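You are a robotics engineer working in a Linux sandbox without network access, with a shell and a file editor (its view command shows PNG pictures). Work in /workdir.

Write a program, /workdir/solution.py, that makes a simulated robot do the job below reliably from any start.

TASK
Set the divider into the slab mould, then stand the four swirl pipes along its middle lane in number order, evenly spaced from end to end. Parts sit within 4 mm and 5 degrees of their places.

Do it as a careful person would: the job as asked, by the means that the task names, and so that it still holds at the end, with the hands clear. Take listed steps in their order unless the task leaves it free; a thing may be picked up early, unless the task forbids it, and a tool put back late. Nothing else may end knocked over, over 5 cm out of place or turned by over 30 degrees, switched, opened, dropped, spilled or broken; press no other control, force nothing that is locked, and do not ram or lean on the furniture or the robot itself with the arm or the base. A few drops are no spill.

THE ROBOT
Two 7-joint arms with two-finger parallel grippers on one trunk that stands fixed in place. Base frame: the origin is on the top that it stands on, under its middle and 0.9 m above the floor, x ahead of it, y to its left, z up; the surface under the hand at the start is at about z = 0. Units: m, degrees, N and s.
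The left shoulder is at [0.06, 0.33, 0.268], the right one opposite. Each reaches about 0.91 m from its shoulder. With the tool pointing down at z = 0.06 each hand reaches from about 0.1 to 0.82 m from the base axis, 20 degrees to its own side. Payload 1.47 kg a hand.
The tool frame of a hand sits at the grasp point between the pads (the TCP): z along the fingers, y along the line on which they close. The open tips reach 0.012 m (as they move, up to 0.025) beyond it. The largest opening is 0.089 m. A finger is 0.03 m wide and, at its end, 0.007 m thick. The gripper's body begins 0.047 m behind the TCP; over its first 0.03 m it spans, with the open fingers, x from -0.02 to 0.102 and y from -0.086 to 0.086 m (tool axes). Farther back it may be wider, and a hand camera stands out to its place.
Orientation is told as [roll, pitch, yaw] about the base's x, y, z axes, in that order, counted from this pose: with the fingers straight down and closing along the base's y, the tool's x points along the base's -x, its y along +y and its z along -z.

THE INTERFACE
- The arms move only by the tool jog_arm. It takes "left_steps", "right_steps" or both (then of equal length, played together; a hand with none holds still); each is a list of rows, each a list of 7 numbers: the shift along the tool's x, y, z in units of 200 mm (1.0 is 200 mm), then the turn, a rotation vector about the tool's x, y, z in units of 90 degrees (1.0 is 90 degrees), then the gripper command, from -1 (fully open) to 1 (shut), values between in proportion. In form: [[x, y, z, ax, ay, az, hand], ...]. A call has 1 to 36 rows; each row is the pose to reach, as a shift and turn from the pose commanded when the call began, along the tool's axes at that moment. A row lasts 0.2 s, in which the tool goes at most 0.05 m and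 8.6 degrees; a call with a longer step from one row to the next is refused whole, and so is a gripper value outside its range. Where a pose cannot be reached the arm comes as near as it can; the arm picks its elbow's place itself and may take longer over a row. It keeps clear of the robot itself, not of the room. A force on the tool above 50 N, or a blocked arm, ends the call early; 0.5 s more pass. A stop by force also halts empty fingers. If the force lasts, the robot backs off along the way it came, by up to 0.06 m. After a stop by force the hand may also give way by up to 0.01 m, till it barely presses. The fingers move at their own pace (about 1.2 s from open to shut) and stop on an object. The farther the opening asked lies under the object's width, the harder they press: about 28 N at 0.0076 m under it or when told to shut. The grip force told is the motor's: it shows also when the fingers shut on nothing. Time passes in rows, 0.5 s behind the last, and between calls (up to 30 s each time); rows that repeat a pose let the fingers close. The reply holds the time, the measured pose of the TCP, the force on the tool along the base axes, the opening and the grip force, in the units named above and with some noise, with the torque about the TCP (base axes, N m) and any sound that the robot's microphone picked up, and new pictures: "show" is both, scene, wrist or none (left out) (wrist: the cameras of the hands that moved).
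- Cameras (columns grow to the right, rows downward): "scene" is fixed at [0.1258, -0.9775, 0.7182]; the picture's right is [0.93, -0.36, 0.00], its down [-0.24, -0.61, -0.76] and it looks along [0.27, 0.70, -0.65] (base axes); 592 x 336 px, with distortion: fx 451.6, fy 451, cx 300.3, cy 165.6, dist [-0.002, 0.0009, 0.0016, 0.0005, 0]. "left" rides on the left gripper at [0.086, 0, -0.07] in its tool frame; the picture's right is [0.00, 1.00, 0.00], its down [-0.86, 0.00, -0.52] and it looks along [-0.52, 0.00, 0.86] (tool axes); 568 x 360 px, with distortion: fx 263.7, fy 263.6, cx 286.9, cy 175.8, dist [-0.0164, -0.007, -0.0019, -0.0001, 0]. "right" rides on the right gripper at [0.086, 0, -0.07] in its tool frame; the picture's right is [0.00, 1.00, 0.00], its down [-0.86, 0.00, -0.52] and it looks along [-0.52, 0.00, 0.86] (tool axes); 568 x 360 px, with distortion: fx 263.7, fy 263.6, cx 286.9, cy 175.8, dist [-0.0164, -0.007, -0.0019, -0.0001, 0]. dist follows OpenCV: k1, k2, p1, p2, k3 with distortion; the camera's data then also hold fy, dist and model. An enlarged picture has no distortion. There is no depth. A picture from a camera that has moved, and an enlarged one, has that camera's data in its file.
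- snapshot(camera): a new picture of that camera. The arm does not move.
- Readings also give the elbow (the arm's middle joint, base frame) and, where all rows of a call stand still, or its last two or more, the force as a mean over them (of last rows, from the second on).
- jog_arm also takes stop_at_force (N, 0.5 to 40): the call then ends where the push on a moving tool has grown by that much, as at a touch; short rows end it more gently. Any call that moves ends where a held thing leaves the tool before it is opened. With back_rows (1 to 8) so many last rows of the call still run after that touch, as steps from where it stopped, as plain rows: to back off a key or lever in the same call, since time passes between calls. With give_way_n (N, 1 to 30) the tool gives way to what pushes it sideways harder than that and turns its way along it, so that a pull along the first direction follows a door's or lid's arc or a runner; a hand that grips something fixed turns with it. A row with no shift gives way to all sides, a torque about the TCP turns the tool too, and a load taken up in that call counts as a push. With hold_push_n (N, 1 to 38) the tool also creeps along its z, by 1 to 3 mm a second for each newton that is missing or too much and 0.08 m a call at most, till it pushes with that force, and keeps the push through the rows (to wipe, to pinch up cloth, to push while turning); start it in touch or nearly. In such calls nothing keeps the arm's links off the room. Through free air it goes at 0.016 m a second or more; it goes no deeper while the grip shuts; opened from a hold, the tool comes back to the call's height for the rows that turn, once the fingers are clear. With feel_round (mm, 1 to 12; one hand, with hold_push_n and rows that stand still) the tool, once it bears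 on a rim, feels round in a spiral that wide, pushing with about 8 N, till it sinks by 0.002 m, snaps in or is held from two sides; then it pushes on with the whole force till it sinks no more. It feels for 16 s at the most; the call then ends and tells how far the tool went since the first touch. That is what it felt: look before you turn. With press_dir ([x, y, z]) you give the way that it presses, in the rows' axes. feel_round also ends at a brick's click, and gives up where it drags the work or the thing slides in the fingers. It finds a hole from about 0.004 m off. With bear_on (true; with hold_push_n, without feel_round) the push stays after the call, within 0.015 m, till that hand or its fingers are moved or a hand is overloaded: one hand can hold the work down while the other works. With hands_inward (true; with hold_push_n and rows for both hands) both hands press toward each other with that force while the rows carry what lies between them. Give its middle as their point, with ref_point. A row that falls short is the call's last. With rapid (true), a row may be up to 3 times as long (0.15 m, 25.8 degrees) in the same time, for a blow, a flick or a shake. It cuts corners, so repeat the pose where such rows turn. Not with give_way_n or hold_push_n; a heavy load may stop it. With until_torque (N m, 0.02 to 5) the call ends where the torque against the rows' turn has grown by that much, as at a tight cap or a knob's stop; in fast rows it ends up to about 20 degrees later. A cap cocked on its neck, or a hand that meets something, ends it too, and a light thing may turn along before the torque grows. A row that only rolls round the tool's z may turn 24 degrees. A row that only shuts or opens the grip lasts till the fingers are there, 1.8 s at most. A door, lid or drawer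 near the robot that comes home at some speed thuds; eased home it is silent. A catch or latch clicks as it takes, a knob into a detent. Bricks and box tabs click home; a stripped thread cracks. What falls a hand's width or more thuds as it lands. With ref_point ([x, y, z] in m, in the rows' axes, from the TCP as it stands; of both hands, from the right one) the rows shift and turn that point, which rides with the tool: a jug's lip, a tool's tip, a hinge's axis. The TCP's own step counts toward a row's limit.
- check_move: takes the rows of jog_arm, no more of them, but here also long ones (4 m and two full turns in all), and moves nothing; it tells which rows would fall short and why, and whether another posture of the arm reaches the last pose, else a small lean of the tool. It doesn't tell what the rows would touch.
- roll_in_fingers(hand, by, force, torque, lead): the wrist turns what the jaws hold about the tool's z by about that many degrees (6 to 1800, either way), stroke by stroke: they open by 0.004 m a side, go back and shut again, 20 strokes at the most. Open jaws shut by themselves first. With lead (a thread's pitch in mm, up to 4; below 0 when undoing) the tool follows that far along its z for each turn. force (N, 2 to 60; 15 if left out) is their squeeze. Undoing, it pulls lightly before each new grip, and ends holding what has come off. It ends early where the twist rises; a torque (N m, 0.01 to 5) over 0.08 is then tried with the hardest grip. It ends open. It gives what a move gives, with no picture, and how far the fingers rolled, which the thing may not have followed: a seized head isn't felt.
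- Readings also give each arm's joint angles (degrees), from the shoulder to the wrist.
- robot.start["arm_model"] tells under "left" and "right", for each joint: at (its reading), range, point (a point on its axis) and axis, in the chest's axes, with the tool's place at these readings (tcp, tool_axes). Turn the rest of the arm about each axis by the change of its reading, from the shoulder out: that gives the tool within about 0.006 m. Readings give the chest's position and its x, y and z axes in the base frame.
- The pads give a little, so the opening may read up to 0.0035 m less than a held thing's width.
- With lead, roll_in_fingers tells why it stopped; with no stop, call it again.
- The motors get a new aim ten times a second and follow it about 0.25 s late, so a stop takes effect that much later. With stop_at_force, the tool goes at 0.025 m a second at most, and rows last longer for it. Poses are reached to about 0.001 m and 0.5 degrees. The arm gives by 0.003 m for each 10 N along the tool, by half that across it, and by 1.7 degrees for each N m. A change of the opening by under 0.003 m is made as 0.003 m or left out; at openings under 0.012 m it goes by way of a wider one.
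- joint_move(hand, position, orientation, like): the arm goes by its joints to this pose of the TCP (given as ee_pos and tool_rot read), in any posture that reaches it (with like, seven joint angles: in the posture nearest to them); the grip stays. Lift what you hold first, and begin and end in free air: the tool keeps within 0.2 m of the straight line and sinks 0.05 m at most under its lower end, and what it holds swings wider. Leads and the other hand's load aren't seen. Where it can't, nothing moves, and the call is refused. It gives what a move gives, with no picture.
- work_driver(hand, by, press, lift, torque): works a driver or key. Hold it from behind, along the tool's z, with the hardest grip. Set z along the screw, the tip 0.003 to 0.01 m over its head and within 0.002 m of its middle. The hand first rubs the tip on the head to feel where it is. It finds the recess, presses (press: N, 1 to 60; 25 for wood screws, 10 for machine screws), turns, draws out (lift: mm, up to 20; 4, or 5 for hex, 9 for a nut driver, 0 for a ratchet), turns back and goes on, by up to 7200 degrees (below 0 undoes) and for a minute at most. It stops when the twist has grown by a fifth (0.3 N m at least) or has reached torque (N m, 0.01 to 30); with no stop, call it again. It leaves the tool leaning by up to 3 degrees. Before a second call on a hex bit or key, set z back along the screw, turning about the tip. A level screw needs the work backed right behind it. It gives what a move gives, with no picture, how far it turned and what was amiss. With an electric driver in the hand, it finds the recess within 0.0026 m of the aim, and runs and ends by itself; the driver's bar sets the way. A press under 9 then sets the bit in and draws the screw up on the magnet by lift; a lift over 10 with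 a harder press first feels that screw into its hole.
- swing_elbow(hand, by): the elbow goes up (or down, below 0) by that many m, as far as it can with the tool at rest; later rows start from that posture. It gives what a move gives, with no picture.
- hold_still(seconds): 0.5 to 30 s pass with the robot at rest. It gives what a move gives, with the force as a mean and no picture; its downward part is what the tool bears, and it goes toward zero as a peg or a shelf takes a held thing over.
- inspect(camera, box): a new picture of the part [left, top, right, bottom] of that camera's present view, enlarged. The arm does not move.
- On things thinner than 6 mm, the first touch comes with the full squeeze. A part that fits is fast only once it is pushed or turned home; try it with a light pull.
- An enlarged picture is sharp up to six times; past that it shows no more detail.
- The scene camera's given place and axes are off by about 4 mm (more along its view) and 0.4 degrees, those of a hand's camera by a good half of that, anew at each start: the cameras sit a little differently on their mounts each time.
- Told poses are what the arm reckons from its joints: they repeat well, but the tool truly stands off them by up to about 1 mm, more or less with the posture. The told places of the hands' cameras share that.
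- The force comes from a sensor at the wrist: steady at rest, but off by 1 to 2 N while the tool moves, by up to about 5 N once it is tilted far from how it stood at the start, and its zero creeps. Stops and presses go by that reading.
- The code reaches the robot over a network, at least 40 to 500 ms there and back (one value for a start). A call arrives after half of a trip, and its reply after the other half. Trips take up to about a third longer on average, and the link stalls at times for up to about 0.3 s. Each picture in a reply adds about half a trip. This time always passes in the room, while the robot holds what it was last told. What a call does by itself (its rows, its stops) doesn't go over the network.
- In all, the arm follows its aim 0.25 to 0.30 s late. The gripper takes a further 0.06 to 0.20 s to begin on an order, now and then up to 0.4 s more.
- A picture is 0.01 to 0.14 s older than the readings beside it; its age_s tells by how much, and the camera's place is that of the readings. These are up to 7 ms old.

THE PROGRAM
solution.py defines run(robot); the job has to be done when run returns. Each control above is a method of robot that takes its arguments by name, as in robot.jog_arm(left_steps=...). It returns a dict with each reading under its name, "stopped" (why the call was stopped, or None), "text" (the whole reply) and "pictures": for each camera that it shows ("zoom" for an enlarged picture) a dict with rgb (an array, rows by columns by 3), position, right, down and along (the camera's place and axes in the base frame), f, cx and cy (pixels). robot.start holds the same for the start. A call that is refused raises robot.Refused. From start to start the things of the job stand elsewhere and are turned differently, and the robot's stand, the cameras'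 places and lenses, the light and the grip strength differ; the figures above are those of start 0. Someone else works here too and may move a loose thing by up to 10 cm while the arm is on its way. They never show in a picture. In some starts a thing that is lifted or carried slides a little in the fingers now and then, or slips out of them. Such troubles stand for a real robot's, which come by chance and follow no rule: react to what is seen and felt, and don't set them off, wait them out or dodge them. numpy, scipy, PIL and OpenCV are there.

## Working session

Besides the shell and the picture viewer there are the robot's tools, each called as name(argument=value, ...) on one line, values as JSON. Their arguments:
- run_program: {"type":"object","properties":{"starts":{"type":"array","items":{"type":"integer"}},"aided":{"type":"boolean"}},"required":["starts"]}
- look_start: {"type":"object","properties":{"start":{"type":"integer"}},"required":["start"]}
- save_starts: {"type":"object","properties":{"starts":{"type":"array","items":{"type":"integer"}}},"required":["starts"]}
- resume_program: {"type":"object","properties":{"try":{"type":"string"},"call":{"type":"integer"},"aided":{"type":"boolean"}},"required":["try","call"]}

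Start 0 reads:
clock: 0.0
left_ee_pos: [0.4621, -0.0209, 0.349]
left_tool_rot: [0.1, 0.1, 0.0]
left_wrist_force: [0.0, 0.0, 0.0]
left_torque: [0.0, 0.0, 0.0]
left_grip_width: 0.0888
left_gripper_force: 0.0
left_joint angles: [31.6, 11.9, 11.1, 82.6, -2.3, 85.9, -137.3]
left_elbow: [0.149, 0.2632, 0.544]
right_ee_pos: [0.3556, -0.3756, 0.3474]
right_tool_rot: [-0.1, 0.2, 0.2]
right_wrist_force: [0.0, 0.0, 0.0]
right_torque: [0.0, 0.0, 0.0]
right_grip_width: 0.0888
right_gripper_force: 0.0
right_joint angles: [-54.9, -42.6, 30.0, 127.3, 19.6, 91.2, 148.3]
right_elbow: [-0.0131, -0.18, 0.5139]
chest position: [-0.0001, -0.0, 0.268]
chest axes: [[1.0, 0.0, 0.0], [0.0, 1.0, 0.0], [0.0, 0.0, 1.0]]
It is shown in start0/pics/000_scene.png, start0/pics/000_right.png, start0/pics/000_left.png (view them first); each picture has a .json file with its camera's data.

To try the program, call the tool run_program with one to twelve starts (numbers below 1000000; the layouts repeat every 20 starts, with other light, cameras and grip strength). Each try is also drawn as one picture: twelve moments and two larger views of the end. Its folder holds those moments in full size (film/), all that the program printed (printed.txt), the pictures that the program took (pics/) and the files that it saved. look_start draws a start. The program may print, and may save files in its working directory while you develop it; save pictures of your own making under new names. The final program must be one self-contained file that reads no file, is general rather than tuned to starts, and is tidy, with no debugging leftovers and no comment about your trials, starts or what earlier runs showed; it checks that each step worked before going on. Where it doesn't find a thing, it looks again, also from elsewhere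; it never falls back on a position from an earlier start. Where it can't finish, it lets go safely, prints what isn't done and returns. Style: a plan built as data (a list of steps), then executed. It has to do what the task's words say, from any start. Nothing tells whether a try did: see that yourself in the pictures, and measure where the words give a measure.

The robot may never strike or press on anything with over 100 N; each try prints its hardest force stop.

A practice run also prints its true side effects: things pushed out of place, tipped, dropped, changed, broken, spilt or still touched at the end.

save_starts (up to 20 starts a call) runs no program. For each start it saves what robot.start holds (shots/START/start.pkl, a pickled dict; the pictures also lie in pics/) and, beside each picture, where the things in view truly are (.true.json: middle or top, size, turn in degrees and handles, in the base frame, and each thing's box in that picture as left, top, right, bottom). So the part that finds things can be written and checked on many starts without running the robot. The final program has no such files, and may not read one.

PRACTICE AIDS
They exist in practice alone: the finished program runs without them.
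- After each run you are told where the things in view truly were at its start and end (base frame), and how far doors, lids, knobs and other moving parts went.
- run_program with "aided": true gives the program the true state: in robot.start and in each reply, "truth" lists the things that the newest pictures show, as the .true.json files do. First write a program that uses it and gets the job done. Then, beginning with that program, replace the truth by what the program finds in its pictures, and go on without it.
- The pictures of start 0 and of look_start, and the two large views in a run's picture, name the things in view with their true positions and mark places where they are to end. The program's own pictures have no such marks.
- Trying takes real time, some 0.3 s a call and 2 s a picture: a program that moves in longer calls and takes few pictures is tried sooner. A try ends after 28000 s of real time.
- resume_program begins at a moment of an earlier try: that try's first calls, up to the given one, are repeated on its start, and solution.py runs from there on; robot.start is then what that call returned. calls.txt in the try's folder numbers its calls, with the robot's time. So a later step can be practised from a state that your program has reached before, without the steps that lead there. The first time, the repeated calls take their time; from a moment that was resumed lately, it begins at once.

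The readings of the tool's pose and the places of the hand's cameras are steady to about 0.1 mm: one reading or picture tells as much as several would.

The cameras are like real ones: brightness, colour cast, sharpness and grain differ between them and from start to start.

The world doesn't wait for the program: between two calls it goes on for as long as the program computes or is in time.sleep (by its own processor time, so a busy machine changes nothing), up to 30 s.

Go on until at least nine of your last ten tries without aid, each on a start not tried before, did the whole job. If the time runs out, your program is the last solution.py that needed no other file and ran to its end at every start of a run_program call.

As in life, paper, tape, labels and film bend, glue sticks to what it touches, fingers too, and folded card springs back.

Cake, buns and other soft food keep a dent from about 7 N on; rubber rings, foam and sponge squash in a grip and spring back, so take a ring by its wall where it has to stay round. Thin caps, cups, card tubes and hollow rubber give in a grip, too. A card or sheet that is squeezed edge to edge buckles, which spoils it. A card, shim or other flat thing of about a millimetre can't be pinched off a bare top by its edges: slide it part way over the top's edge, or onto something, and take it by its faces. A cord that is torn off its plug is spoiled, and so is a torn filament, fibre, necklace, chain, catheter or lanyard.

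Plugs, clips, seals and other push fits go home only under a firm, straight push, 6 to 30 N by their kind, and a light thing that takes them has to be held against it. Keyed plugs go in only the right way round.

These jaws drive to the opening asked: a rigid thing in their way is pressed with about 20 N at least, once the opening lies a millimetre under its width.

```bash
cd /workdir; ls -laR . | head -50; cat start0/pics/*.json; nproc; free -g; python3 -c "import numpy, scipy, cv2, PIL, sys; print(sys.version, numpy.__version__, scipy.__version__, cv2.__version__)"; pip list 2>/dev/null
```

```text
.:
total 16
drwxr-xr-x  4 agent agent 4096 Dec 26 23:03 .
drwxr-xr-x 22 root  root  4096 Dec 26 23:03 ..
drwxr-xr-x  2 agent agent 4096 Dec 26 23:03 pics
drwxr-xr-x  3 agent agent 4096 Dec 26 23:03 start0

./pics:
total 8
drwxr-xr-x 2 agent agent 4096 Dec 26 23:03 .
drwxr-xr-x 4 agent agent 4096 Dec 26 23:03 ..

./start0:
total 12
drwxr-xr-x 3 agent agent 4096 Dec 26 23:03 .
drwxr-xr-x 4 agent agent 4096 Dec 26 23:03 ..
drwxr-xr-x 2 agent agent 4096 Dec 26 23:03 pics

./start0/pics:
total 872
drwxr-xr-x 2 agent agent   4096 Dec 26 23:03 .
drwxr-xr-x 3 agent agent   4096 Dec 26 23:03 ..
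-rw-r--r-- 1 agent agent    272 Jan  1  1970 000_left.json
-rw-r--r-- 1 agent agent 293886 Jan  1  1970 000_left.png
-rw-r--r-- 1 agent agent    275 Jan  1  1970 000_right.json
-rw-r--r-- 1 agent agent 261659 Jan  1  1970 000_right.png
-rw-r--r-- 1 agent agent    276 Jan  1  1970 000_scene.json
-rw-r--r-- 1 agent agent 313048 Jan  1  1970 000_scene.png
{"position": [0.3762, -0.022, 0.4194], "right": [0.0, 1.0, 0.0013], "down": [0.8572, -0.0007, 0.5151], "along": [0.5151, 0.0011, -0.8572], "f": 263.7, "cx": 286.9, "cy": 175.8, "fy": 263.6, "dist": [-0.0164, -0.007, -0.0019, -0.0001, 0], "model": "radial", "age_s": 0.093}{"position": [0.2702, -0.3756, 0.4173], "right": [-0.0035, 1.0, -0.0014], "down": [0.8578, 0.0036, 0.514], "along": [0.514, 0.0006, -0.8578], "f": 263.7, "cx": 286.9, "cy": 175.8, "fy": 263.6, "dist": [-0.0164, -0.007, -0.0019, -0.0001, 0], "model": "radial", "age_s": 0.062}{"position": [0.1258, -0.9775, 0.7182], "right": [0.9317, -0.3632, 0.0], "down": [-0.2378, -0.6102, -0.7557], "along": [0.2745, 0.7041, -0.6549], "f": 451.6, "cx": 300.3, "cy": 165.6, "fy": 451.0, "dist": [-0.002, 0.0009, 0.0016, 0.0005, 0], "model": "radial", "age_s": 0.093}2
               total        used        free      shared  buff/cache   available
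Mem:               3           0           3           0           0           3
Swap:              0           0           0
3.13.15 (main, Aug  5 2026, 12:25:43) [GCC 15.3.0] 2.3.5 1.16.1 4.12.0
```

View /workdir/start0/pics/000_scene.png

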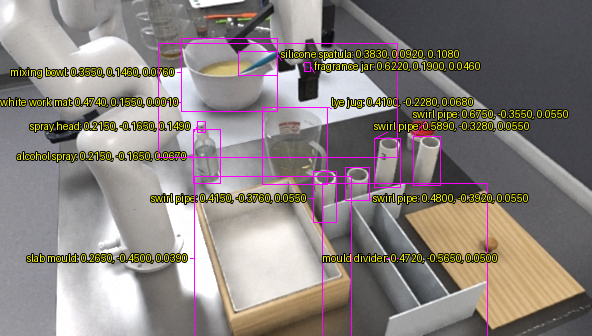

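View /workdir/start0/pics/000_left.png

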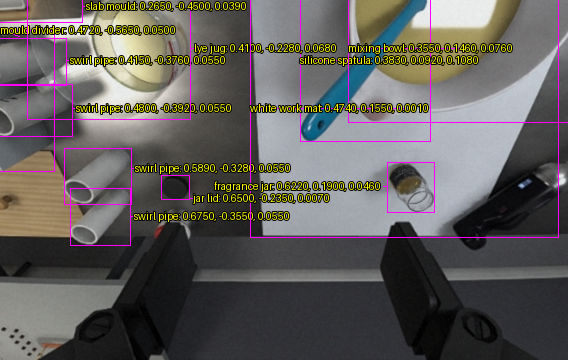

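View /workdir/start0/pics/000_right.png

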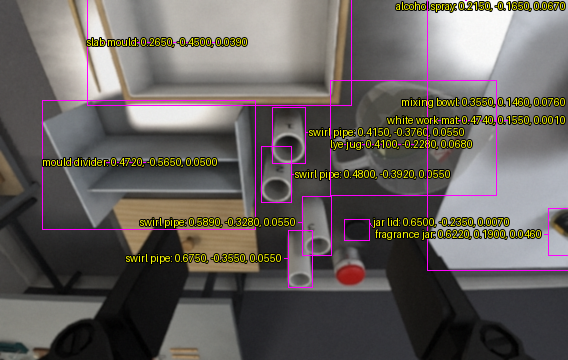

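save_starts(starts=[0,1,2,3,4,5,6,7,8,9,10,11,12,13,14,15,16,17,18,19])

```text
shots/0: start.pkl, pics/000_scene.true.json, pics/000_right.true.json, pics/000_left.true.json
shots/1: start.pkl, pics/000_scene.true.json, pics/000_right.true.json, pics/000_left.true.json
shots/2: start.pkl, pics/000_scene.true.json, pics/000_right.true.json, pics/000_left.true.json
shots/3: start.pkl, pics/000_scene.true.json, pics/000_right.true.json, pics/000_left.true.json
shots/4: start.pkl, pics/000_scene.true.json, pics/000_right.true.json, pics/000_left.true.json
shots/5: start.pkl, pics/000_scene.true.json, pics/000_right.true.json, pics/000_left.true.json
shots/6: start.pkl, pics/000_scene.true.json, pics/000_right.true.json, pics/000_left.true.json
shots/7: start.pkl, pics/000_scene.true.json, pics/000_right.true.json, pics/000_left.true.json
shots/8: start.pkl, pics/000_scene.true.json, pics/000_right.true.json, pics/000_left.true.json
shots/9: start.pkl, pics/000_scene.true.json, pics/000_right.true.json, pics/000_left.true.json
shots/10: start.pkl, pics/000_scene.true.json, pics/000_right.true.json, pics/000_left.true.json
shots/11: start.pkl, pics/000_scene.true.json, pics/000_right.true.json, pics/000_left.true.json
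shots/12: start.pkl, pics/000_scene.true.json, pics/000_right.true.json, pics/000_left.true.json
shots/13: start.pkl, pics/000_scene.true.json, pics/000_right.true.json, pics/000_left.true.json
shots/14: start.pkl, pics/000_scene.true.json, pics/000_right.true.json, pics/000_left.true.json
shots/15: start.pkl, pics/000_scene.true.json, pics/000_right.true.json, pics/000_left.true.json
shots/16: start.pkl, pics/000_scene.true.json, pics/000_right.true.json, pics/000_left.true.json
shots/17: start.pkl, pics/000_scene.true.json, pics/000_right.true.json, pics/000_left.true.json
shots/18: start.pkl, pics/000_scene.true.json, pics/000_right.true.json, pics/000_left.true.json
shots/19: start.pkl, pics/000_scene.true.json, pics/000_right.true.json, pics/000_left.true.json
```

look_start(start=1)

```text
clock: 0.0
left_ee_pos: [0.3838, -0.0775, 0.3278]
left_tool_rot: [0.0, 0.0, 0.0]
left_wrist_force: [0.0, 0.0, 0.0]
left_torque: [0.0, 0.0, 0.0]
left_grip_width: 0.0888
left_gripper_force: 0.0
left_joint angles: [47.8, 8.3, 4.1, 90.5, -0.6, 81.2, -128.1]
left_elbow: [0.12, 0.2579, 0.5499]
right_ee_pos: [0.347, -0.468, 0.2737]
right_tool_rot: [-0.1, 0.0, 0.1]
right_wrist_force: [0.0, 0.0, 0.0]
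right_torque: [0.0, 0.0, 0.0]
right_grip_width: 0.0888
right_gripper_force: 0.1
right_joint angles: [-64.4, -37.4, 30.5, 137.5, 18.4, 76.6, 136.1]
right_elbow: [0.023, -0.1898, 0.5279]
chest position: [0.0001, -0.0, 0.2681]
chest axes: [[1.0, -0.0002, 0.0], [0.0002, 1.0, 0.0], [0.0, 0.0, 1.0]]
pictures: runs/002_start1/pics/000_scene.png, runs/002_start1/pics/000_right.png, runs/002_start1/pics/000_left.png
```

```bash
cd /workdir; ls -R shots/0; cat shots/0/pics/000_scene.true.json; echo; cat shots/0/pics/000_right.true.json; python3 -c "
import pickle
s=pickle.load(open('shots/0/start.pkl','rb'))
for k,v in s.items():
    if k=='pictures':
        for c,p in v.items(): print(c,{a:(b if a!='rgb' else b.shape) for a,b in p.items()})
    else: print(k,':',v)
"
```

```text
shots/0:
pics
start.pkl

shots/0/pics:
000_left.json
000_left.png
000_left.true.json
000_right.json
000_right.png
000_right.true.json
000_scene.json
000_scene.png
000_scene.true.json
{"time_s": 0.0, "things": [{"name": "mould divider", "centre": [0.472, -0.565, 0.05], "size": [0.251, 0.178, 0.1], "yaw": -90.0, "tilt": 0, "foot_top_z": [0.0, 0.1], "box": [322, 183, 487, 337]}, {"name": "swirl pipe", "centre": [0.415, -0.376, 0.055], "size": [0.042, 0.041, 0.11], "yaw": -95.0, "tilt": 0, "foot_top_z": [0.0, 0.11], "box": [313, 171, 336, 222]}, {"name": "swirl pipe", "centre": [0.48, -0.392, 0.055], "size": [0.042, 0.041, 0.11], "yaw": -102.0, "tilt": 0, "foot_top_z": [0.0, 0.11], "box": [345, 167, 369, 200]}, {"name": "swirl pipe", "centre": [0.589, -0.328, 0.055], "size": [0.042, 0.041, 0.11], "yaw": -61.0, "tilt": 0, "foot_top_z": [0.0, 0.11], "box": [374, 138, 400, 187]}, {"name": "swirl pipe", "centre": [0.675, -0.355, 0.055], "size": [0.042, 0.041, 0.11], "yaw": 36.0, "tilt": 0, "foot_top_z": [0.0,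 0.11], "box": [413, 136, 440, 185]}, {"name": "silicone spatula", "centre": [0.383, 0.092, 0.108], "size": [0.32, 0.056, 0.015], "yaw": 130.0, "tilt": 42, "foot_top_z": [-0.002, 0.218], "box": [238, 51, 277, 75]}, {"name": "spray head", "centre": [0.215, -0.165, 0.149], "handles": [[0.215, -0.165, 0.156]], "moves": "slides", "axis": [0.0, 0.0, -1.0], "now": -0.0, "shut_open": [0.0, 0.007], "box": [197, 121, 205, 132]}, {"name": "lye jug", "centre": [0.41, -0.228, 0.068], "size": [0.186, 0.132, 0.135], "yaw": 110.0, "tilt": 0, "foot_top_z": [0.0, 0.135], "handles": [[0.44, -0.311, 0.081]], "box": [262, 107, 327, 184]}, {"name": "slab mould", "centre": [0.265, -0.45, 0.039], "size": [0.281, 0.209, 0.077], "yaw": -90.0, "tilt": 0, "foot_top_z": [0.0, 0.077], "box": [194, 176, 351, 337]}, {"name": "mixing bowl", "centre": [0.355, 0.146, 0.076], "size": [0.277, 0.221, 0.149], "yaw": -41.0, "tilt": 0, "foot_top_z": [0.002, 0.151], "box": [181, 38, 277, 111]}, {"name": "alcohol spray", "centre": [0.215, -0.165, 0.067], "size": [0.048, 0.048, 0.134], "yaw": -90.0, "tilt": 0, "foot_top_z": [0.0, 0.134], "box": [193, 129, 220, 183]}, {"name": "white work mat", "centre": [0.474, 0.155, 0.001], "size": [0.453, 0.61, 0.002], "yaw": -90.0, "tilt": 0, "foot_top_z": [0.0, 0.002], "box": [158, 43, 397, 157]}, {"name": "fragrance jar", "centre": [0.622, 0.19, 0.046], "size": [0.051, 0.051, 0.088], "yaw": -78.0, "tilt": 0, "foot_top_z": [0.002, 0.09], "box": [304, 62, 310, 71]}, {"name": "jar lid", "centre": [0.65, -0.235, 0.007], "size": [0.048, 0.048, 0.014], "yaw": -90.0, "tilt": 0, "foot_top_z": [0.0, 0.014]}]}
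{"time_s": 0.0, "things": [{"name": "mould divider", "centre": [0.472, -0.565, 0.05], "size": [0.251, 0.178, 0.1], "yaw": -90.0, "tilt": 0, "foot_top_z": [0.0, 0.1], "box": [42, 100, 255, 229]}, {"name": "swirl pipe", "centre": [0.415, -0.376, 0.055], "size": [0.042, 0.041, 0.11], "yaw": -95.0, "tilt": 0, "foot_top_z": [0.0, 0.11], "box": [272, 107, 305, 163]}, {"name": "swirl pipe", "centre": [0.48, -0.392, 0.055], "size": [0.042, 0.041, 0.11], "yaw": -102.0, "tilt": 0, "foot_top_z": [0.0, 0.11], "box": [261, 146, 291, 202]}, {"name": "swirl pipe", "centre": [0.589, -0.328, 0.055], "size": [0.042, 0.041, 0.11], "yaw": -61.0, "tilt": 0, "foot_top_z": [0.0, 0.11], "box": [302, 196, 331, 255]}, {"name": "swirl pipe", "centre": [0.675, -0.355, 0.055], "size": [0.042, 0.041, 0.11], "yaw": 36.0, "tilt": 0, "foot_top_z": [0.0, 0.11], "box": [288, 230, 312, 287]}, {"name": "silicone spatula", "centre": [0.383, 0.092, 0.108], "size": [0.32, 0.056, 0.015], "yaw": 130.0, "tilt": 42, "foot_top_z": [-0.002, 0.218]}, {"name": "spray head", "centre": [0.215, -0.165, 0.149], "handles": [[0.215, -0.165, 0.156]], "moves": "slides", "axis": [0.0, 0.0, -1.0], "now": -0.0, "shut_open": [0.0, 0.007]}, {"name": "lye jug", "centre": [0.41, -0.228, 0.068], "size": [0.186, 0.132, 0.135], "yaw": 110.0, "tilt": 0, "foot_top_z": [0.0, 0.135], "handles": [[0.44, -0.311, 0.081]], "box": [330, 80, 496, 195]}, {"name": "slab mould", "centre": [0.265, -0.45, 0.039], "size": [0.281, 0.209, 0.077], "yaw": -90.0, "tilt": 0, "foot_top_z": [0.0, 0.077], "box": [87, -20, 351, 105]}, {"name": "mixing bowl", "centre": [0.355, 0.146, 0.076], "size": [0.277, 0.221, 0.149], "yaw": -41.0, "tilt": 0, "foot_top_z": [0.002, 0.151], "box": [573, 71, 589, 137]}, {"name": "alcohol spray", "centre": [0.215, -0.165, 0.067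], "size": [0.048, 0.048, 0.134], "yaw": -90.0, "tilt": 0, "foot_top_z": [0.0, 0.134], "box": [439, -19, 494, -9]}, {"name": "white work mat", "centre": [0.474, 0.155, 0.001], "size": [0.453, 0.61, 0.002], "yaw": -90.0, "tilt": 0, "foot_top_z": [0.0, 0.002], "box": [427, -19, 587, 270]}, {"name": "fragrance jar", "centre": [0.622, 0.19, 0.046], "size": [0.051, 0.051, 0.088], "yaw": -78.0, "tilt": 0, "foot_top_z": [0.002, 0.09], "box": [548, 208, 589, 255]}, {"name": "jar lid", "centre": [0.65, -0.235, 0.007], "size": [0.048, 0.048, 0.014], "yaw": -90.0, "tilt": 0, "foot_top_z": [0.0, 0.014], "box": [344, 219, 369, 240]}]}stopped : None
text : clock: 0.0
left_ee_pos: [0.4621, -0.0209, 0.349]
left_tool_rot: [0.1, 0.1, 0.0]
left_wrist_force: [0.0, 0.0, 0.0]
left_torque: [0.0, 0.0, 0.0]
left_grip_width: 0.0888
left_gripper_force: 0.0
left_joint angles: [31.6, 11.9, 11.1, 82.6, -2.3, 85.9, -137.3]
left_elbow: [0.149, 0.2632, 0.544]
right_ee_pos: [0.3556, -0.3756, 0.3474]
right_tool_rot: [-0.1, 0.2, 0.2]
right_wrist_force: [0.0, 0.0, 0.0]
right_torque: [0.0, 0.0, 0.0]
right_grip_width: 0.0888
right_gripper_force: 0.0
right_joint angles: [-54.9, -42.6, 30.0, 127.3, 19.6, 91.2, 148.3]
right_elbow: [-0.0131, -0.18, 0.5139]
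chest position: [-0.0001, -0.0, 0.268]
chest axes: [[1.0, 0.0, 0.0], [0.0, 1.0, 0.0], [0.0, 0.0, 1.0]]
clock : 0.0
left_ee_pos : [0.4621, -0.0209, 0.349]
left_tool_rot : [0.1, 0.1, 0.0]
left_wrist_force : [0.0, 0.0, 0.0]
left_torque : [0.0, 0.0, 0.0]
left_grip_width : 0.0888
left_gripper_force : 0.0
left_joint angles : [31.6, 11.9, 11.1, 82.6, -2.3, 85.9, -137.3]
left_elbow : [0.149, 0.2632, 0.544]
right_ee_pos : [0.3556, -0.3756, 0.3474]
right_tool_rot : [-0.1, 0.2, 0.2]
right_wrist_force : [0.0, 0.0, 0.0]
right_torque : [0.0, 0.0, 0.0]
right_grip_width : 0.0888
right_gripper_force : 0.0
right_joint angles : [-54.9, -42.6, 30.0, 127.3, 19.6, 91.2, 148.3]
right_elbow : [-0.0131, -0.18, 0.5139]
chest position : [-0.0001, -0.0, 0.268]
chest axes : [[1.0, 0.0, 0.0], [0.0, 1.0, 0.0], [0.0, 0.0, 1.0]]
scene {'position': array([ 0.1258, -0.9775,  0.7182]), 'right': array([ 0.9317, -0.3632,  0.    ]), 'down': array([-0.2378, -0.6102, -0.7557]), 'along': array([ 0.2745,  0.7041, -0.6549]), 'f': 451.6, 'cx': 300.3, 'cy': 165.6, 'fy': 451.0, 'dist': array([-0.002 ,  0.0009,  0.0016,  0.0005,  0.    ]), 'model': 'radial', 'age_s': 0.093, 'rgb': (336, 592, 3)}
right {'position': array([ 0.2702, -0.3756,  0.4173]), 'right': array([-0.0035,  1.    , -0.0014]), 'down': array([0.8578, 0.0036, 0.514 ]), 'along': array([ 5.140e-01,  6.000e-04, -8.578e-01]), 'f': 263.7, 'cx': 286.9, 'cy': 175.8, 'fy': 263.6, 'dist': array([-0.0164, -0.007 , -0.0019, -0.0001,  0.    ]), 'model': 'radial', 'age_s': 0.062, 'rgb': (360, 568, 3)}
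left {'position': array([ 0.3762, -0.022 ,  0.4194]), 'right': array([0.    , 1.    , 0.0013]), 'down': array([ 8.572e-01, -7.000e-04,  5.151e-01]), 'along': array([ 0.5151,  0.0011, -0.8572]), 'f': 263.7, 'cx': 286.9, 'cy': 175.8, 'fy': 263.6, 'dist': array([-0.0164, -0.007 , -0.0019, -0.0001,  0.    ]), 'model': 'radial', 'age_s': 0.093, 'rgb': (360, 568, 3)}
arm_model : {'left': {'at': [31.58, 11.86, 11.13, 82.6, -2.28, 85.85, -137.35], 'range': [[-175.0, 175.0], [-116.0, 118.0], [-175.0, 175.0], [-3.0, 181.0], [-175.0, 175.0], [-95.0, 178.0], [-175.0, 175.0]], 'point': [[0.06, 0.33, 0.0], [0.06, 0.33, 0.0], [0.1113, 0.2985, 0.2868], [0.1489, 0.2634, 0.2762], [0.4065, 0.0304, 0.3281], [0.4065, 0.0304, 0.3281], [0.4623, -0.0209, 0.231]], 'axis': [[0.0, 0.0, -1.0], [0.5236, 0.8519, 0.0], [-0.175, 0.1076, -0.9787], [0.6747, 0.737, -0.0397], [-0.7336, 0.6756, 0.0739], [0.6774, 0.7356, -0.0001], [0.0012, -0.001, 1.0]], 'slides': [False, False, False, False, False, False, False], 'tcp': [0.4621, -0.0208, 0.0812], 'tool_axes': [[-1.0, -0.0001, 0.0012], [-0.0001, 1.0, 0.001], [-0.0012, 0.001, -1.0]]}, 'right': {'at': [-54.95, -42.6, 30.03, 127.28, 19.65, 91.25, 148.3], 'range': [[-175.0, 175.0], [-116.0, 118.0], [-175.0, 175.0], [-3.0, 181.0], [-175.0, 175.0], [-95.0, 178.0], [-175.0, 175.0]], 'point': [[0.06, -0.33, 0.0], [0.06, -0.33, 0.0], [-0.0539, -0.1677, 0.2157], [-0.0132, -0.18, 0.2465], [0.2913, -0.3356, 0.3263], [0.2913, -0.3356, 0.3263], [0.3559, -0.3754, 0.2292]], 'axis': [[0.0, 0.0, 1.0], [0.8186, 0.5743, 0.0], [-0.3887, 0.5541, 0.7361], [0.4971, 0.7988, -0.3387], [0.8527, -0.522, 0.0203], [0.5222, 0.8528, -0.0027], [-0.0027, -0.0016, -1.0]], 'slides': [False, False, False, False, False, False, False], 'tcp': [0.3555, -0.3757, 0.0794], 'tool_axes': [[-1.0, -0.0038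, 0.0027], [-0.0038, 1.0, -0.0016], [-0.0027, -0.0016, -1.0]]}}
```

View /workdir/runs/002_start1/pics/000_scene.png

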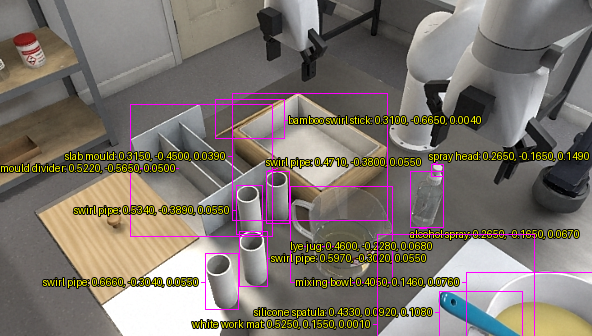

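View /workdir/runs/002_start1/pics/000_right.png

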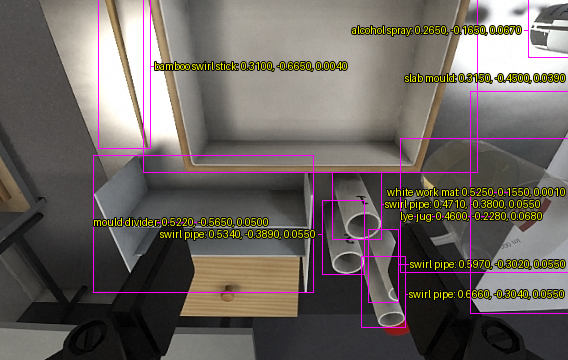

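```bash
cd /workdir; cat > tab.py <<'E'
import json,pickle,glob,sys
import numpy as np
for s in range(20):
    T={}
    for c in ['scene','right','left']:
        for t in json.load(open(f'shots/{s}/pics/000_{c}.true.json'))['things']:
            T[(t['name'],tuple(t['centre']))]=t
    st=pickle.load(open(f'shots/{s}/start.pkl','rb'))
    p=st['pictures']['scene']
    print('==',s,'R',st['right_ee_pos'],'L',st['left_ee_pos'],'scene',p['position'],p['along'],p['f'],p['rgb'].shape, st['pictures']['right']['f'],st['pictures']['right']['rgb'].shape)
    for k,t in T.items():
        if any(w in k[0] for w in ['mould','pipe','jug','stick','lid']): print('   ',t['name'],t['centre'],t.get('size'),t.get('yaw'))
    print('   others',[k[0] for k in T if not any(w in k[0] for w in ['mould','pipe','jug','stick','lid'])])
E
python3 tab.py
python3 - <<'E'
from PIL import Image
for cam in ['scene','right']:
  for part in range(2):
    im=Image.new('RGB',(600*3,370*4))
    for i in range(10):
        s=part*10+i
        im.paste(Image.open(f'/workdir/shots/{s}/pics/000_{cam}.png'),((i%3)*600,(i//3)*370))
    im.save(f'/tmp/m_{cam}{part}.png')
E
```

```text
== 0 R [0.3556, -0.3756, 0.3474] L [0.4621, -0.0209, 0.349] scene [ 0.1258 -0.9775  0.7182] [ 0.2745  0.7041 -0.6549] 451.6 (336, 592, 3) 263.7 (360, 568, 3)
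    mould divider [0.472, -0.565, 0.05] [0.251, 0.178, 0.1] -90.0
    swirl pipe [0.415, -0.376, 0.055] [0.042, 0.041, 0.11] -95.0
    swirl pipe [0.48, -0.392, 0.055] [0.042, 0.041, 0.11] -102.0
    swirl pipe [0.589, -0.328, 0.055] [0.042, 0.041, 0.11] -61.0
    swirl pipe [0.675, -0.355, 0.055] [0.042, 0.041, 0.11] 36.0
    lye jug [0.41, -0.228, 0.068] [0.186, 0.132, 0.135] 110.0
    slab mould [0.265, -0.45, 0.039] [0.281, 0.209, 0.077] -90.0
    jar lid [0.65, -0.235, 0.007] [0.048, 0.048, 0.014] -90.0
   others ['silicone spatula', 'spray head', 'mixing bowl', 'alcohol spray', 'white work mat', 'fragrance jar']
== 1 R [0.347, -0.468, 0.2737] L [0.3838, -0.0775, 0.3278] scene [0.8507 0.0813 0.7448] [-0.4888 -0.5085 -0.7089] 451.6 (336, 592, 3) 263.7 (360, 568, 3)
    mould divider [0.522, -0.565, 0.05] [0.251, 0.178, 0.1] -90.0
    swirl pipe [0.471, -0.38, 0.055] [0.042, 0.041, 0.11] -96.0
    swirl pipe [0.534, -0.389, 0.055] [0.042, 0.041, 0.11] -100.0
    swirl pipe [0.597, -0.302, 0.055] [0.042, 0.041, 0.11] -87.0
    swirl pipe [0.666, -0.304, 0.055] [0.042, 0.041, 0.11] 74.0
    slab mould [0.315, -0.45, 0.039] [0.281, 0.209, 0.077] -90.0
    lye jug [0.46, -0.228, 0.068] [0.186, 0.132, 0.135] 110.0
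    bamboo swirl stick [0.31, -0.665, 0.004] [0.22, 0.007, 0.007] -2.0
   others ['spray head', 'silicone spatula', 'alcohol spray', 'mixing bowl', 'white work mat']
== 2 R [0.3512, -0.5052, 0.367] L [0.3841, -0.0757, 0.3416] scene [ 0.8057 -0.1594  0.8796] [-0.5085 -0.2498 -0.824 ] 451.6 (336, 592, 3) 263.7 (360, 568, 3)
    mould divider [0.472, -0.565, 0.05] [0.251, 0.178, 0.1] -90.0
    swirl pipe [0.419, -0.369, 0.055] [0.042, 0.041, 0.11] -112.0
    swirl pipe [0.487, -0.362, 0.055] [0.042, 0.041, 0.11] -93.0
    swirl pipe [0.55, -0.246, 0.055] [0.042, 0.041, 0.11] -114.0
    swirl pipe [0.619, -0.388, 0.055] [0.042, 0.041, 0.11] -81.0
    lye jug [0.41, -0.228, 0.068] [0.186, 0.132, 0.135] 110.0
    slab mould [0.265, -0.45, 0.039] [0.281, 0.209, 0.077] -90.0
    bamboo swirl stick [0.26, -0.665, 0.004] [0.22, 0.007, 0.007] -2.0
   others ['spray head', 'silicone spatula', 'alcohol spray', 'mixing bowl', 'white work mat']
== 3 R [0.3428, -0.4852, 0.3677] L [0.3871, -0.0616, 0.2872] scene [ 1.3173 -0.3964  0.9431] [-0.7887 -0.0069 -0.6147] 451.6 (336, 592, 3) 263.7 (360, 568, 3)
    mould divider [0.472, -0.615, 0.05] [0.251, 0.178, 0.1] -90.0
    swirl pipe [0.415, -0.422, 0.055] [0.042, 0.041, 0.11] -69.0
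    swirl pipe [0.51, -0.443, 0.055] [0.042, 0.041, 0.11] -89.0
    swirl pipe [0.553, -0.362, 0.055] [0.042, 0.041, 0.11] -165.0
    swirl pipe [0.576, -0.287, 0.055] [0.042, 0.041, 0.11] -20.0
    lye jug [0.41, -0.278, 0.068] [0.186, 0.132, 0.135] 110.0
    slab mould [0.265, -0.5, 0.039] [0.281, 0.209, 0.077] -90.0
    bamboo swirl stick [0.26, -0.715, 0.004] [0.22, 0.007, 0.007] -2.0
    jar lid [0.65, -0.285, 0.007] [0.048, 0.048, 0.014] -90.0
   others ['silicone spatula', 'spray head', 'mixing bowl', 'alcohol spray', 'white work mat', 'fragrance jar']
== 4 R [0.355, -0.379, 0.3576] L [0.3889, -0.0464, 0.3314] scene [ 1.1012 -0.182   0.6053] [-0.8083 -0.2059 -0.5515] 451.6 (336, 592, 3) 263.7 (360, 568, 3)
    mould divider [0.472, -0.565, 0.05] [0.251, 0.178, 0.1] -90.0
    swirl pipe [0.41, -0.397, 0.055] [0.042, 0.041, 0.11] -74.0
    swirl pipe [0.505, -0.382, 0.055] [0.042, 0.041, 0.11] -102.0
    swirl pipe [0.561, -0.293, 0.055] [0.042, 0.041, 0.11] 72.0
    swirl pipe [0.692, -0.396, 0.055] [0.042, 0.041, 0.11] 138.0
    lye jug [0.41, -0.228, 0.068] [0.186, 0.132, 0.135] 110.0
    slab mould [0.265, -0.45, 0.039] [0.281, 0.209, 0.077] -90.0
   others ['silicone spatula', 'spray head', 'mixing bowl', 'alcohol spray', 'white work mat', 'fragrance jar']
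== 5 R [0.4286, -0.4762, 0.2665] L [0.3856, -0.0677, 0.3257] scene [0.8064 0.0718 0.7602] [-0.4931 -0.5263 -0.6927] 435.5 (336, 592, 3) 263.7 (360, 568, 3)
    mould divider [0.472, -0.565, 0.05] [0.251, 0.178, 0.1] -90.0
    swirl pipe [0.414, -0.391, 0.055] [0.042, 0.041, 0.11] -83.0
    swirl pipe [0.538, -0.384, 0.055] [0.042, 0.041, 0.11] -89.0
    swirl pipe [0.558, -0.294, 0.055] [0.042, 0.041, 0.11] 83.0
    swirl pipe [0.709, -0.376, 0.055] [0.042, 0.041, 0.11] 3.0
    slab mould [0.265, -0.45, 0.039] [0.281, 0.209, 0.077] -90.0
    lye jug [0.41, -0.228, 0.068] [0.186, 0.132, 0.135] 110.0
    bamboo swirl stick [0.26, -0.665, 0.004] [0.22, 0.007, 0.007] -2.0
    mould lid [0.678, -0.585, 0.016] [0.281, 0.209, 0.031] -90.0
    jar lid [0.65, -0.235, 0.007] [0.048, 0.048, 0.014] -90.0
   others ['spray head', 'silicone spatula', 'alcohol spray', 'mixing bowl', 'white work mat', 'dial']
== 6 R [0.3837, -0.4341, 0.3495] L [0.3871, -0.0579, 0.2918] scene [ 0.2484 -0.8328  0.8873] [ 0.1546  0.5179 -0.8414] 451.6 (336, 592, 3) 263.7 (360, 568, 3)
    mould divider [0.522, -0.565, 0.05] [0.251, 0.178, 0.1] -90.0
    swirl pipe [0.468, -0.382, 0.055] [0.042, 0.041, 0.11] -105.0
    swirl pipe [0.537, -0.362, 0.055] [0.042, 0.041, 0.11] -93.0
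    swirl pipe [0.612, -0.298, 0.055] [0.042, 0.041, 0.11] -97.0
    swirl pipe [0.704, -0.38, 0.055] [0.042, 0.041, 0.11] 129.0
    lye jug [0.46, -0.228, 0.068] [0.186, 0.132, 0.135] 110.0
    slab mould [0.315, -0.45, 0.039] [0.281, 0.209, 0.077] -90.0
    bamboo swirl stick [0.31, -0.665, 0.004] [0.22, 0.007, 0.007] -2.0
   others ['spray head', 'silicone spatula', 'alcohol spray', 'mixing bowl', 'white work mat']
== 7 R [0.3789, -0.5165, 0.3061] L [0.462, -0.0298, 0.3391] scene [ 0.8527 -0.0753  0.8533] [-0.5239 -0.3137 -0.7919] 404.5 (336, 592, 3) 263.7 (360, 568, 3)
    mould divider [0.472, -0.565, 0.05] [0.251, 0.178, 0.1] -90.0
    swirl pipe [0.424, -0.382, 0.055] [0.042, 0.041, 0.11] -92.0
    swirl pipe [0.498, -0.401, 0.055] [0.042, 0.041, 0.11] -84.0
    swirl pipe [0.559, -0.242, 0.055] [0.042, 0.041, 0.11] -61.0
    swirl pipe [0.711, -0.373, 0.055] [0.042, 0.041, 0.11] -153.0
    slab mould [0.265, -0.45, 0.039] [0.281, 0.209, 0.077] -90.0
    lye jug [0.41, -0.228, 0.068] [0.186, 0.132, 0.135] 110.0
    bamboo swirl stick [0.26, -0.665, 0.004] [0.22, 0.007, 0.007] -2.0
    mould lid [0.678, -0.585, 0.016] [0.281, 0.209, 0.031] -90.0
    jar lid [0.65, -0.235, 0.007] [0.048, 0.048, 0.014] -90.0
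   others ['silicone spatula', 'spray head', 'mixing bowl', 'white work mat', 'alcohol spray', 'fragrance jar']
== 8 R [0.3755, -0.5359, 0.367] L [0.3185, -0.0348, 0.3673] scene [ 1.001  -0.362   0.7797] [-0.6827  0.0051 -0.7307] 399.5 (336, 592, 3) 263.7 (360, 568, 3)
    mould divider [0.472, -0.565, 0.05] [0.251, 0.178, 0.1] -90.0
    swirl pipe [0.42, -0.355, 0.055] [0.042, 0.041, 0.11] -97.0
    swirl pipe [0.487, -0.398, 0.055] [0.042, 0.041, 0.11] -87.0
    swirl pipe [0.547, -0.294, 0.055] [0.042, 0.041, 0.11] -55.0
    swirl pipe [0.663, -0.361, 0.055] [0.042, 0.041, 0.11] 25.0
    slab mould [0.265, -0.45, 0.039] [0.281, 0.209, 0.077] -90.0
    lye jug [0.41, -0.228, 0.068] [0.186, 0.132, 0.135] 110.0
    bamboo swirl stick [0.26, -0.665, 0.004] [0.22, 0.007, 0.007] -2.0
   others ['spray head', 'silicone spatula', 'alcohol spray', 'mixing bowl', 'white work mat']
== 9 R [0.4049, -0.5203, 0.3676] L [0.463, -0.0107, 0.3115] scene [ 0.9734 -0.2034  0.8032] [-0.6616 -0.1485 -0.735 ] 416.5 (336, 592, 3) 263.7 (360, 568, 3)
    mould divider [0.472, -0.565, 0.05] [0.251, 0.178, 0.1] -90.0
    swirl pipe [0.419, -0.349, 0.055] [0.042, 0.041, 0.11] -96.0
    swirl pipe [0.486, -0.394, 0.055] [0.042, 0.041, 0.11] -93.0
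    swirl pipe [0.555, -0.336, 0.055] [0.042, 0.041, 0.11] -67.0
    swirl pipe [0.653, -0.362, 0.055] [0.042, 0.041, 0.11] 52.0
    lye jug [0.41, -0.228, 0.068] [0.186, 0.132, 0.135] 110.0
    slab mould [0.265, -0.45, 0.039] [0.281, 0.209, 0.077] -90.0
    jar lid [0.65, -0.235, 0.007] [0.048, 0.048, 0.014] -90.0
    bamboo swirl stick [0.26, -0.665, 0.004] [0.22, 0.007, 0.007] -2.0
   others ['silicone spatula', 'mixing bowl', 'spray head', 'white work mat', 'fragrance jar', 'alcohol spray', 'dial']
== 10 R [0.4026, -0.5318, 0.3667] L [0.4623, -0.0241, 0.2944] scene [ 0.9163 -0.3118  0.8557] [-0.6155 -0.032  -0.7875] 451.6 (336, 592, 3) 263.7 (360, 568, 3)
    mould divider [0.472, -0.565, 0.05] [0.251, 0.178, 0.1] -90.0
    swirl pipe [0.426, -0.375, 0.055] [0.042, 0.041, 0.11] -92.0
    swirl pipe [0.487, -0.362, 0.055] [0.042, 0.041, 0.11] -93.0
    swirl pipe [0.562, -0.304, 0.055] [0.042, 0.041, 0.11] -103.0
    swirl pipe [0.58, -0.214, 0.055] [0.042, 0.041, 0.11] -140.0
    lye jug [0.41, -0.228, 0.068] [0.186, 0.132, 0.135] 110.0
    slab mould [0.265, -0.45, 0.039] [0.281, 0.209, 0.077] -90.0
    jar lid [0.65, -0.235, 0.007] [0.048, 0.048, 0.014] -90.0
    bamboo swirl stick [0.26, -0.665, 0.004] [0.22, 0.007, 0.007] -2.0
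   others ['silicone spatula', 'mixing bowl', 'spray head', 'white work mat', 'fragrance jar', 'alcohol spray', 'dial']
== 11 R [0.3689, -0.5238, 0.3171] L [0.3904, -0.0322, 0.3263] scene [ 0.1987 -1.1402  0.6343] [ 0.2464  0.8006 -0.5461] 451.6 (336, 592, 3) 263.7 (360, 568, 3)
    mould divider [0.522, -0.615, 0.05] [0.251, 0.178, 0.1] -90.0
    swirl pipe [0.348, -0.298, 0.055] [0.042, 0.041, 0.11] -73.0
    swirl pipe [0.463, -0.439, 0.055] [0.042, 0.041, 0.11] -92.0
    swirl pipe [0.625, -0.432, 0.055] [0.042, 0.041, 0.11] -80.0
    swirl pipe [0.615, -0.258, 0.055] [0.042, 0.041, 0.11] 133.0
    slab mould [0.315, -0.5, 0.039] [0.281, 0.209, 0.077] -90.0
    lye jug [0.46, -0.278, 0.068] [0.186, 0.132, 0.135] 110.0
    bamboo swirl stick [0.31, -0.715, 0.004] [0.22, 0.007, 0.007] -2.0
   others ['silicone spatula', 'spray head', 'mixing bowl', 'alcohol spray', 'white work mat', 'fragrance jar']
== 12 R [0.4291, -0.4515, 0.3472] L [0.316, -0.0491, 0.3671] scene [0.9368 0.0151 0.7032] [-0.6656 -0.4393 -0.6033] 451.6 (336, 592, 3) 263.7 (360, 568, 3)
    mould divider [0.472, -0.615, 0.05] [0.251, 0.178, 0.1] -90.0
    swirl pipe [0.417, -0.41, 0.055] [0.042, 0.041, 0.11] -105.0
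    swirl pipe [0.489, -0.429, 0.055] [0.042, 0.041, 0.11] -176.0
    swirl pipe [0.549, -0.4, 0.055] [0.042, 0.041, 0.11] -84.0
    swirl pipe [0.57, -0.297, 0.055] [0.042, 0.041, 0.11] -93.0
    lye jug [0.41, -0.278, 0.068] [0.186, 0.132, 0.135] 110.0
    slab mould [0.265, -0.5, 0.039] [0.281, 0.209, 0.077] -90.0
    jar lid [0.65, -0.285, 0.007] [0.048, 0.048, 0.014] -90.0
   others ['silicone spatula', 'spray head', 'mixing bowl', 'alcohol spray', 'white work mat']
== 13 R [0.3672, -0.5183, 0.3207] L [0.3883, -0.05, 0.2866] scene [0.9202 0.0978 0.6295] [-0.6358 -0.5449 -0.5466] 439.8 (336, 592, 3) 263.7 (360, 568, 3)
    mould divider [0.472, -0.565, 0.05] [0.251, 0.178, 0.1] -90.0
    swirl pipe [0.421, -0.387, 0.055] [0.042, 0.041, 0.11] -131.0
    swirl pipe [0.487, -0.362, 0.055] [0.042, 0.041, 0.11] -93.0
    swirl pipe [0.561, -0.378, 0.055] [0.042, 0.041, 0.11] -99.0
    swirl pipe [0.573, -0.231, 0.055] [0.042, 0.041, 0.11] -53.0
    lye jug [0.41, -0.228, 0.068] [0.186, 0.132, 0.135] 110.0
    slab mould [0.265, -0.45, 0.039] [0.281, 0.209, 0.077] -90.0
    bamboo swirl stick [0.26, -0.665, 0.004] [0.22, 0.007, 0.007] -2.0
    jar lid [0.65, -0.235, 0.007] [0.048, 0.048, 0.014] -90.0
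    mould lid [0.678, -0.585, 0.016] [0.281, 0.209, 0.031] -90.0
   others ['silicone spatula', 'spray head', 'mixing bowl', 'alcohol spray', 'white work mat', 'fragrance jar']
== 14 R [0.376, -0.5189, 0.3255] L [0.3877, -0.0558, 0.291] scene [ 0.9211 -0.1301  0.7955] [-0.6207 -0.2729 -0.735 ] 418.4 (336, 592, 3) 263.7 (360, 568, 3)
    mould divider [0.472, -0.565, 0.05] [0.251, 0.178, 0.1] -90.0
    swirl pipe [0.419, -0.371, 0.055] [0.042, 0.041, 0.11] -92.0
    swirl pipe [0.505, -0.388, 0.055] [0.042, 0.041, 0.11] -92.0
    swirl pipe [0.542, -0.244, 0.055] [0.042, 0.041, 0.11] 91.0
    swirl pipe [0.665, -0.376, 0.055] [0.042, 0.041, 0.11] 90.0
    lye jug [0.41, -0.228, 0.068] [0.186, 0.132, 0.135] 110.0
    slab mould [0.265, -0.45, 0.039] [0.281, 0.209, 0.077] -90.0
    bamboo swirl stick [0.26, -0.665, 0.004] [0.22, 0.007, 0.007] -2.0
    jar lid [0.65, -0.235, 0.007] [0.048, 0.048, 0.014] -90.0
    mould lid [0.678, -0.585, 0.016] [0.281, 0.209, 0.031] -90.0
   others ['silicone spatula', 'spray head', 'alcohol spray', 'mixing bowl', 'white work mat', 'fragrance jar']
== 15 R [0.3917, -0.5261, 0.2675] L [0.3901, -0.0365, 0.3036] scene [ 1.0219 -0.3199  0.7451] [-0.7318 -0.0465 -0.6799] 427.9 (336, 592, 3) 263.7 (360, 568, 3)
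    mould divider [0.472, -0.565, 0.05] [0.251, 0.178, 0.1] -90.0
    swirl pipe [0.42, -0.386, 0.055] [0.042, 0.041, 0.11] -88.0
    swirl pipe [0.48, -0.382, 0.055] [0.042, 0.041, 0.11] -90.0
    swirl pipe [0.548, -0.354, 0.055] [0.042, 0.041, 0.11] -56.0
    swirl pipe [0.633, -0.338, 0.055] [0.042, 0.041, 0.11] 174.0
    slab mould [0.265, -0.45, 0.039] [0.281, 0.209, 0.077] -90.0
    lye jug [0.41, -0.228, 0.068] [0.186, 0.132, 0.135] 110.0
    bamboo swirl stick [0.26, -0.665, 0.004] [0.22, 0.007, 0.007] -2.0
    mould lid [0.678, -0.585, 0.016] [0.281, 0.209, 0.031] -90.0
    jar lid [0.65, -0.235, 0.007] [0.048, 0.048, 0.014] -90.0
   others ['silicone spatula', 'spray head', 'mixing bowl', 'alcohol spray', 'white work mat', 'fragrance jar']
== 16 R [0.3269, -0.5051, 0.3676] L [0.3844, -0.0746, 0.3537] scene [ 1.0492 -0.302   0.6574] [-0.8174 -0.0965 -0.5679] 451.6 (336, 592, 3) 263.7 (360, 568, 3)
    mould divider [0.472, -0.565, 0.05] [0.251, 0.178, 0.1] -90.0
    swirl pipe [0.424, -0.374, 0.055] [0.042, 0.041, 0.11] -101.0
    swirl pipe [0.487, -0.362, 0.055] [0.042, 0.041, 0.11] -93.0
    swirl pipe [0.555, -0.259, 0.055] [0.042, 0.041, 0.11] -112.0
    swirl pipe [0.559, -0.356, 0.055] [0.042, 0.041, 0.11] -93.0
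    lye jug [0.41, -0.228, 0.068] [0.186, 0.132, 0.135] 110.0
    slab mould [0.265, -0.45, 0.039] [0.281, 0.209, 0.077] -90.0
    bamboo swirl stick [0.26, -0.665, 0.004] [0.22, 0.007, 0.007] -2.0
   others ['spray head', 'silicone spatula', 'alcohol spray', 'mixing bowl', 'white work mat']
== 17 R [0.2716, -0.4148, 0.2975] L [0.3192, -0.026, 0.365] scene [ 1.0231 -0.286   0.7546] [-0.7262 -0.0751 -0.6834] 386.6 (336, 592, 3) 263.7 (360, 568, 3)
    mould divider [0.472, -0.565, 0.05] [0.251, 0.178, 0.1] -90.0
    swirl pipe [0.414, -0.389, 0.055] [0.042, 0.041, 0.11] -116.0
    swirl pipe [0.484, -0.369, 0.055] [0.042, 0.041, 0.11] -113.0
    swirl pipe [0.558, -0.348, 0.055] [0.042, 0.041, 0.11] -108.0
    swirl pipe [0.66, -0.345, 0.055] [0.042, 0.041, 0.11] -162.0
    slab mould [0.265, -0.45, 0.039] [0.281, 0.209, 0.077] -90.0
    lye jug [0.41, -0.228, 0.068] [0.186, 0.132, 0.135] 110.0
    bamboo swirl stick [0.26, -0.665, 0.004] [0.22, 0.007, 0.007] -2.0
   others ['spray head', 'silicone spatula', 'alcohol spray', 'mixing bowl', 'white work mat']
== 18 R [0.4089, -0.4895, 0.2982] L [0.5074, -0.0265, 0.2813] scene [ 1.0565 -0.1302  0.6816] [-0.7431 -0.248  -0.6215] 387.6 (336, 592, 3) 263.7 (360, 568, 3)
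    mould divider [0.472, -0.565, 0.05] [0.251, 0.178, 0.1] -90.0
    swirl pipe [0.44, -0.372, 0.055] [0.042, 0.041, 0.11] -102.0
    swirl pipe [0.569, -0.376, 0.055] [0.042, 0.041, 0.11] -16.0
    swirl pipe [0.566, -0.19, 0.055] [0.042, 0.041, 0.11] -88.0
    swirl pipe [0.727, -0.362, 0.055] [0.042, 0.041, 0.11] 25.0
    slab mould [0.265, -0.45, 0.039] [0.281, 0.209, 0.077] -90.0
    lye jug [0.41, -0.228, 0.068] [0.186, 0.132, 0.135] 110.0
    jar lid [0.65, -0.235, 0.007] [0.048, 0.048, 0.014] -90.0
    bamboo swirl stick [0.26, -0.665, 0.004] [0.22, 0.007, 0.007] -2.0
   others ['silicone spatula', 'mixing bowl', 'white work mat', 'fragrance jar', 'spray head', 'dial', 'alcohol spray']
== 19 R [0.4196, -0.4842, 0.2612] L [0.4622, -0.0199, 0.2942] scene [ 1.0179 -0.307   0.7488] [-0.7485 -0.0436 -0.6617] 451.6 (336, 592, 3) 263.7 (360, 568, 3)
    mould divider [0.472, -0.565, 0.05] [0.251, 0.178, 0.1] -90.0
    swirl pipe [0.3, -0.245, 0.055] [0.042, 0.041, 0.11] -63.0
    swirl pipe [0.434, -0.372, 0.055] [0.042, 0.041, 0.11] -79.0
    swirl pipe [0.522, -0.396, 0.055] [0.042, 0.041, 0.11] -108.0
    swirl pipe [0.578, -0.28, 0.055] [0.042, 0.041, 0.11] -1.0
    slab mould [0.265, -0.45, 0.039] [0.281, 0.209, 0.077] -90.0
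    lye jug [0.41, -0.228, 0.068] [0.186, 0.132, 0.135] 110.0
    bamboo swirl stick [0.26, -0.665, 0.004] [0.22, 0.007, 0.007] -2.0
    mould lid [0.678, -0.585, 0.016] [0.281, 0.209, 0.031] -90.0
    jar lid [0.65, -0.235, 0.007] [0.048, 0.048, 0.014] -90.0
   others ['silicone spatula', 'mixing bowl', 'spray head', 'white work mat', 'fragrance jar', 'alcohol spray']
```

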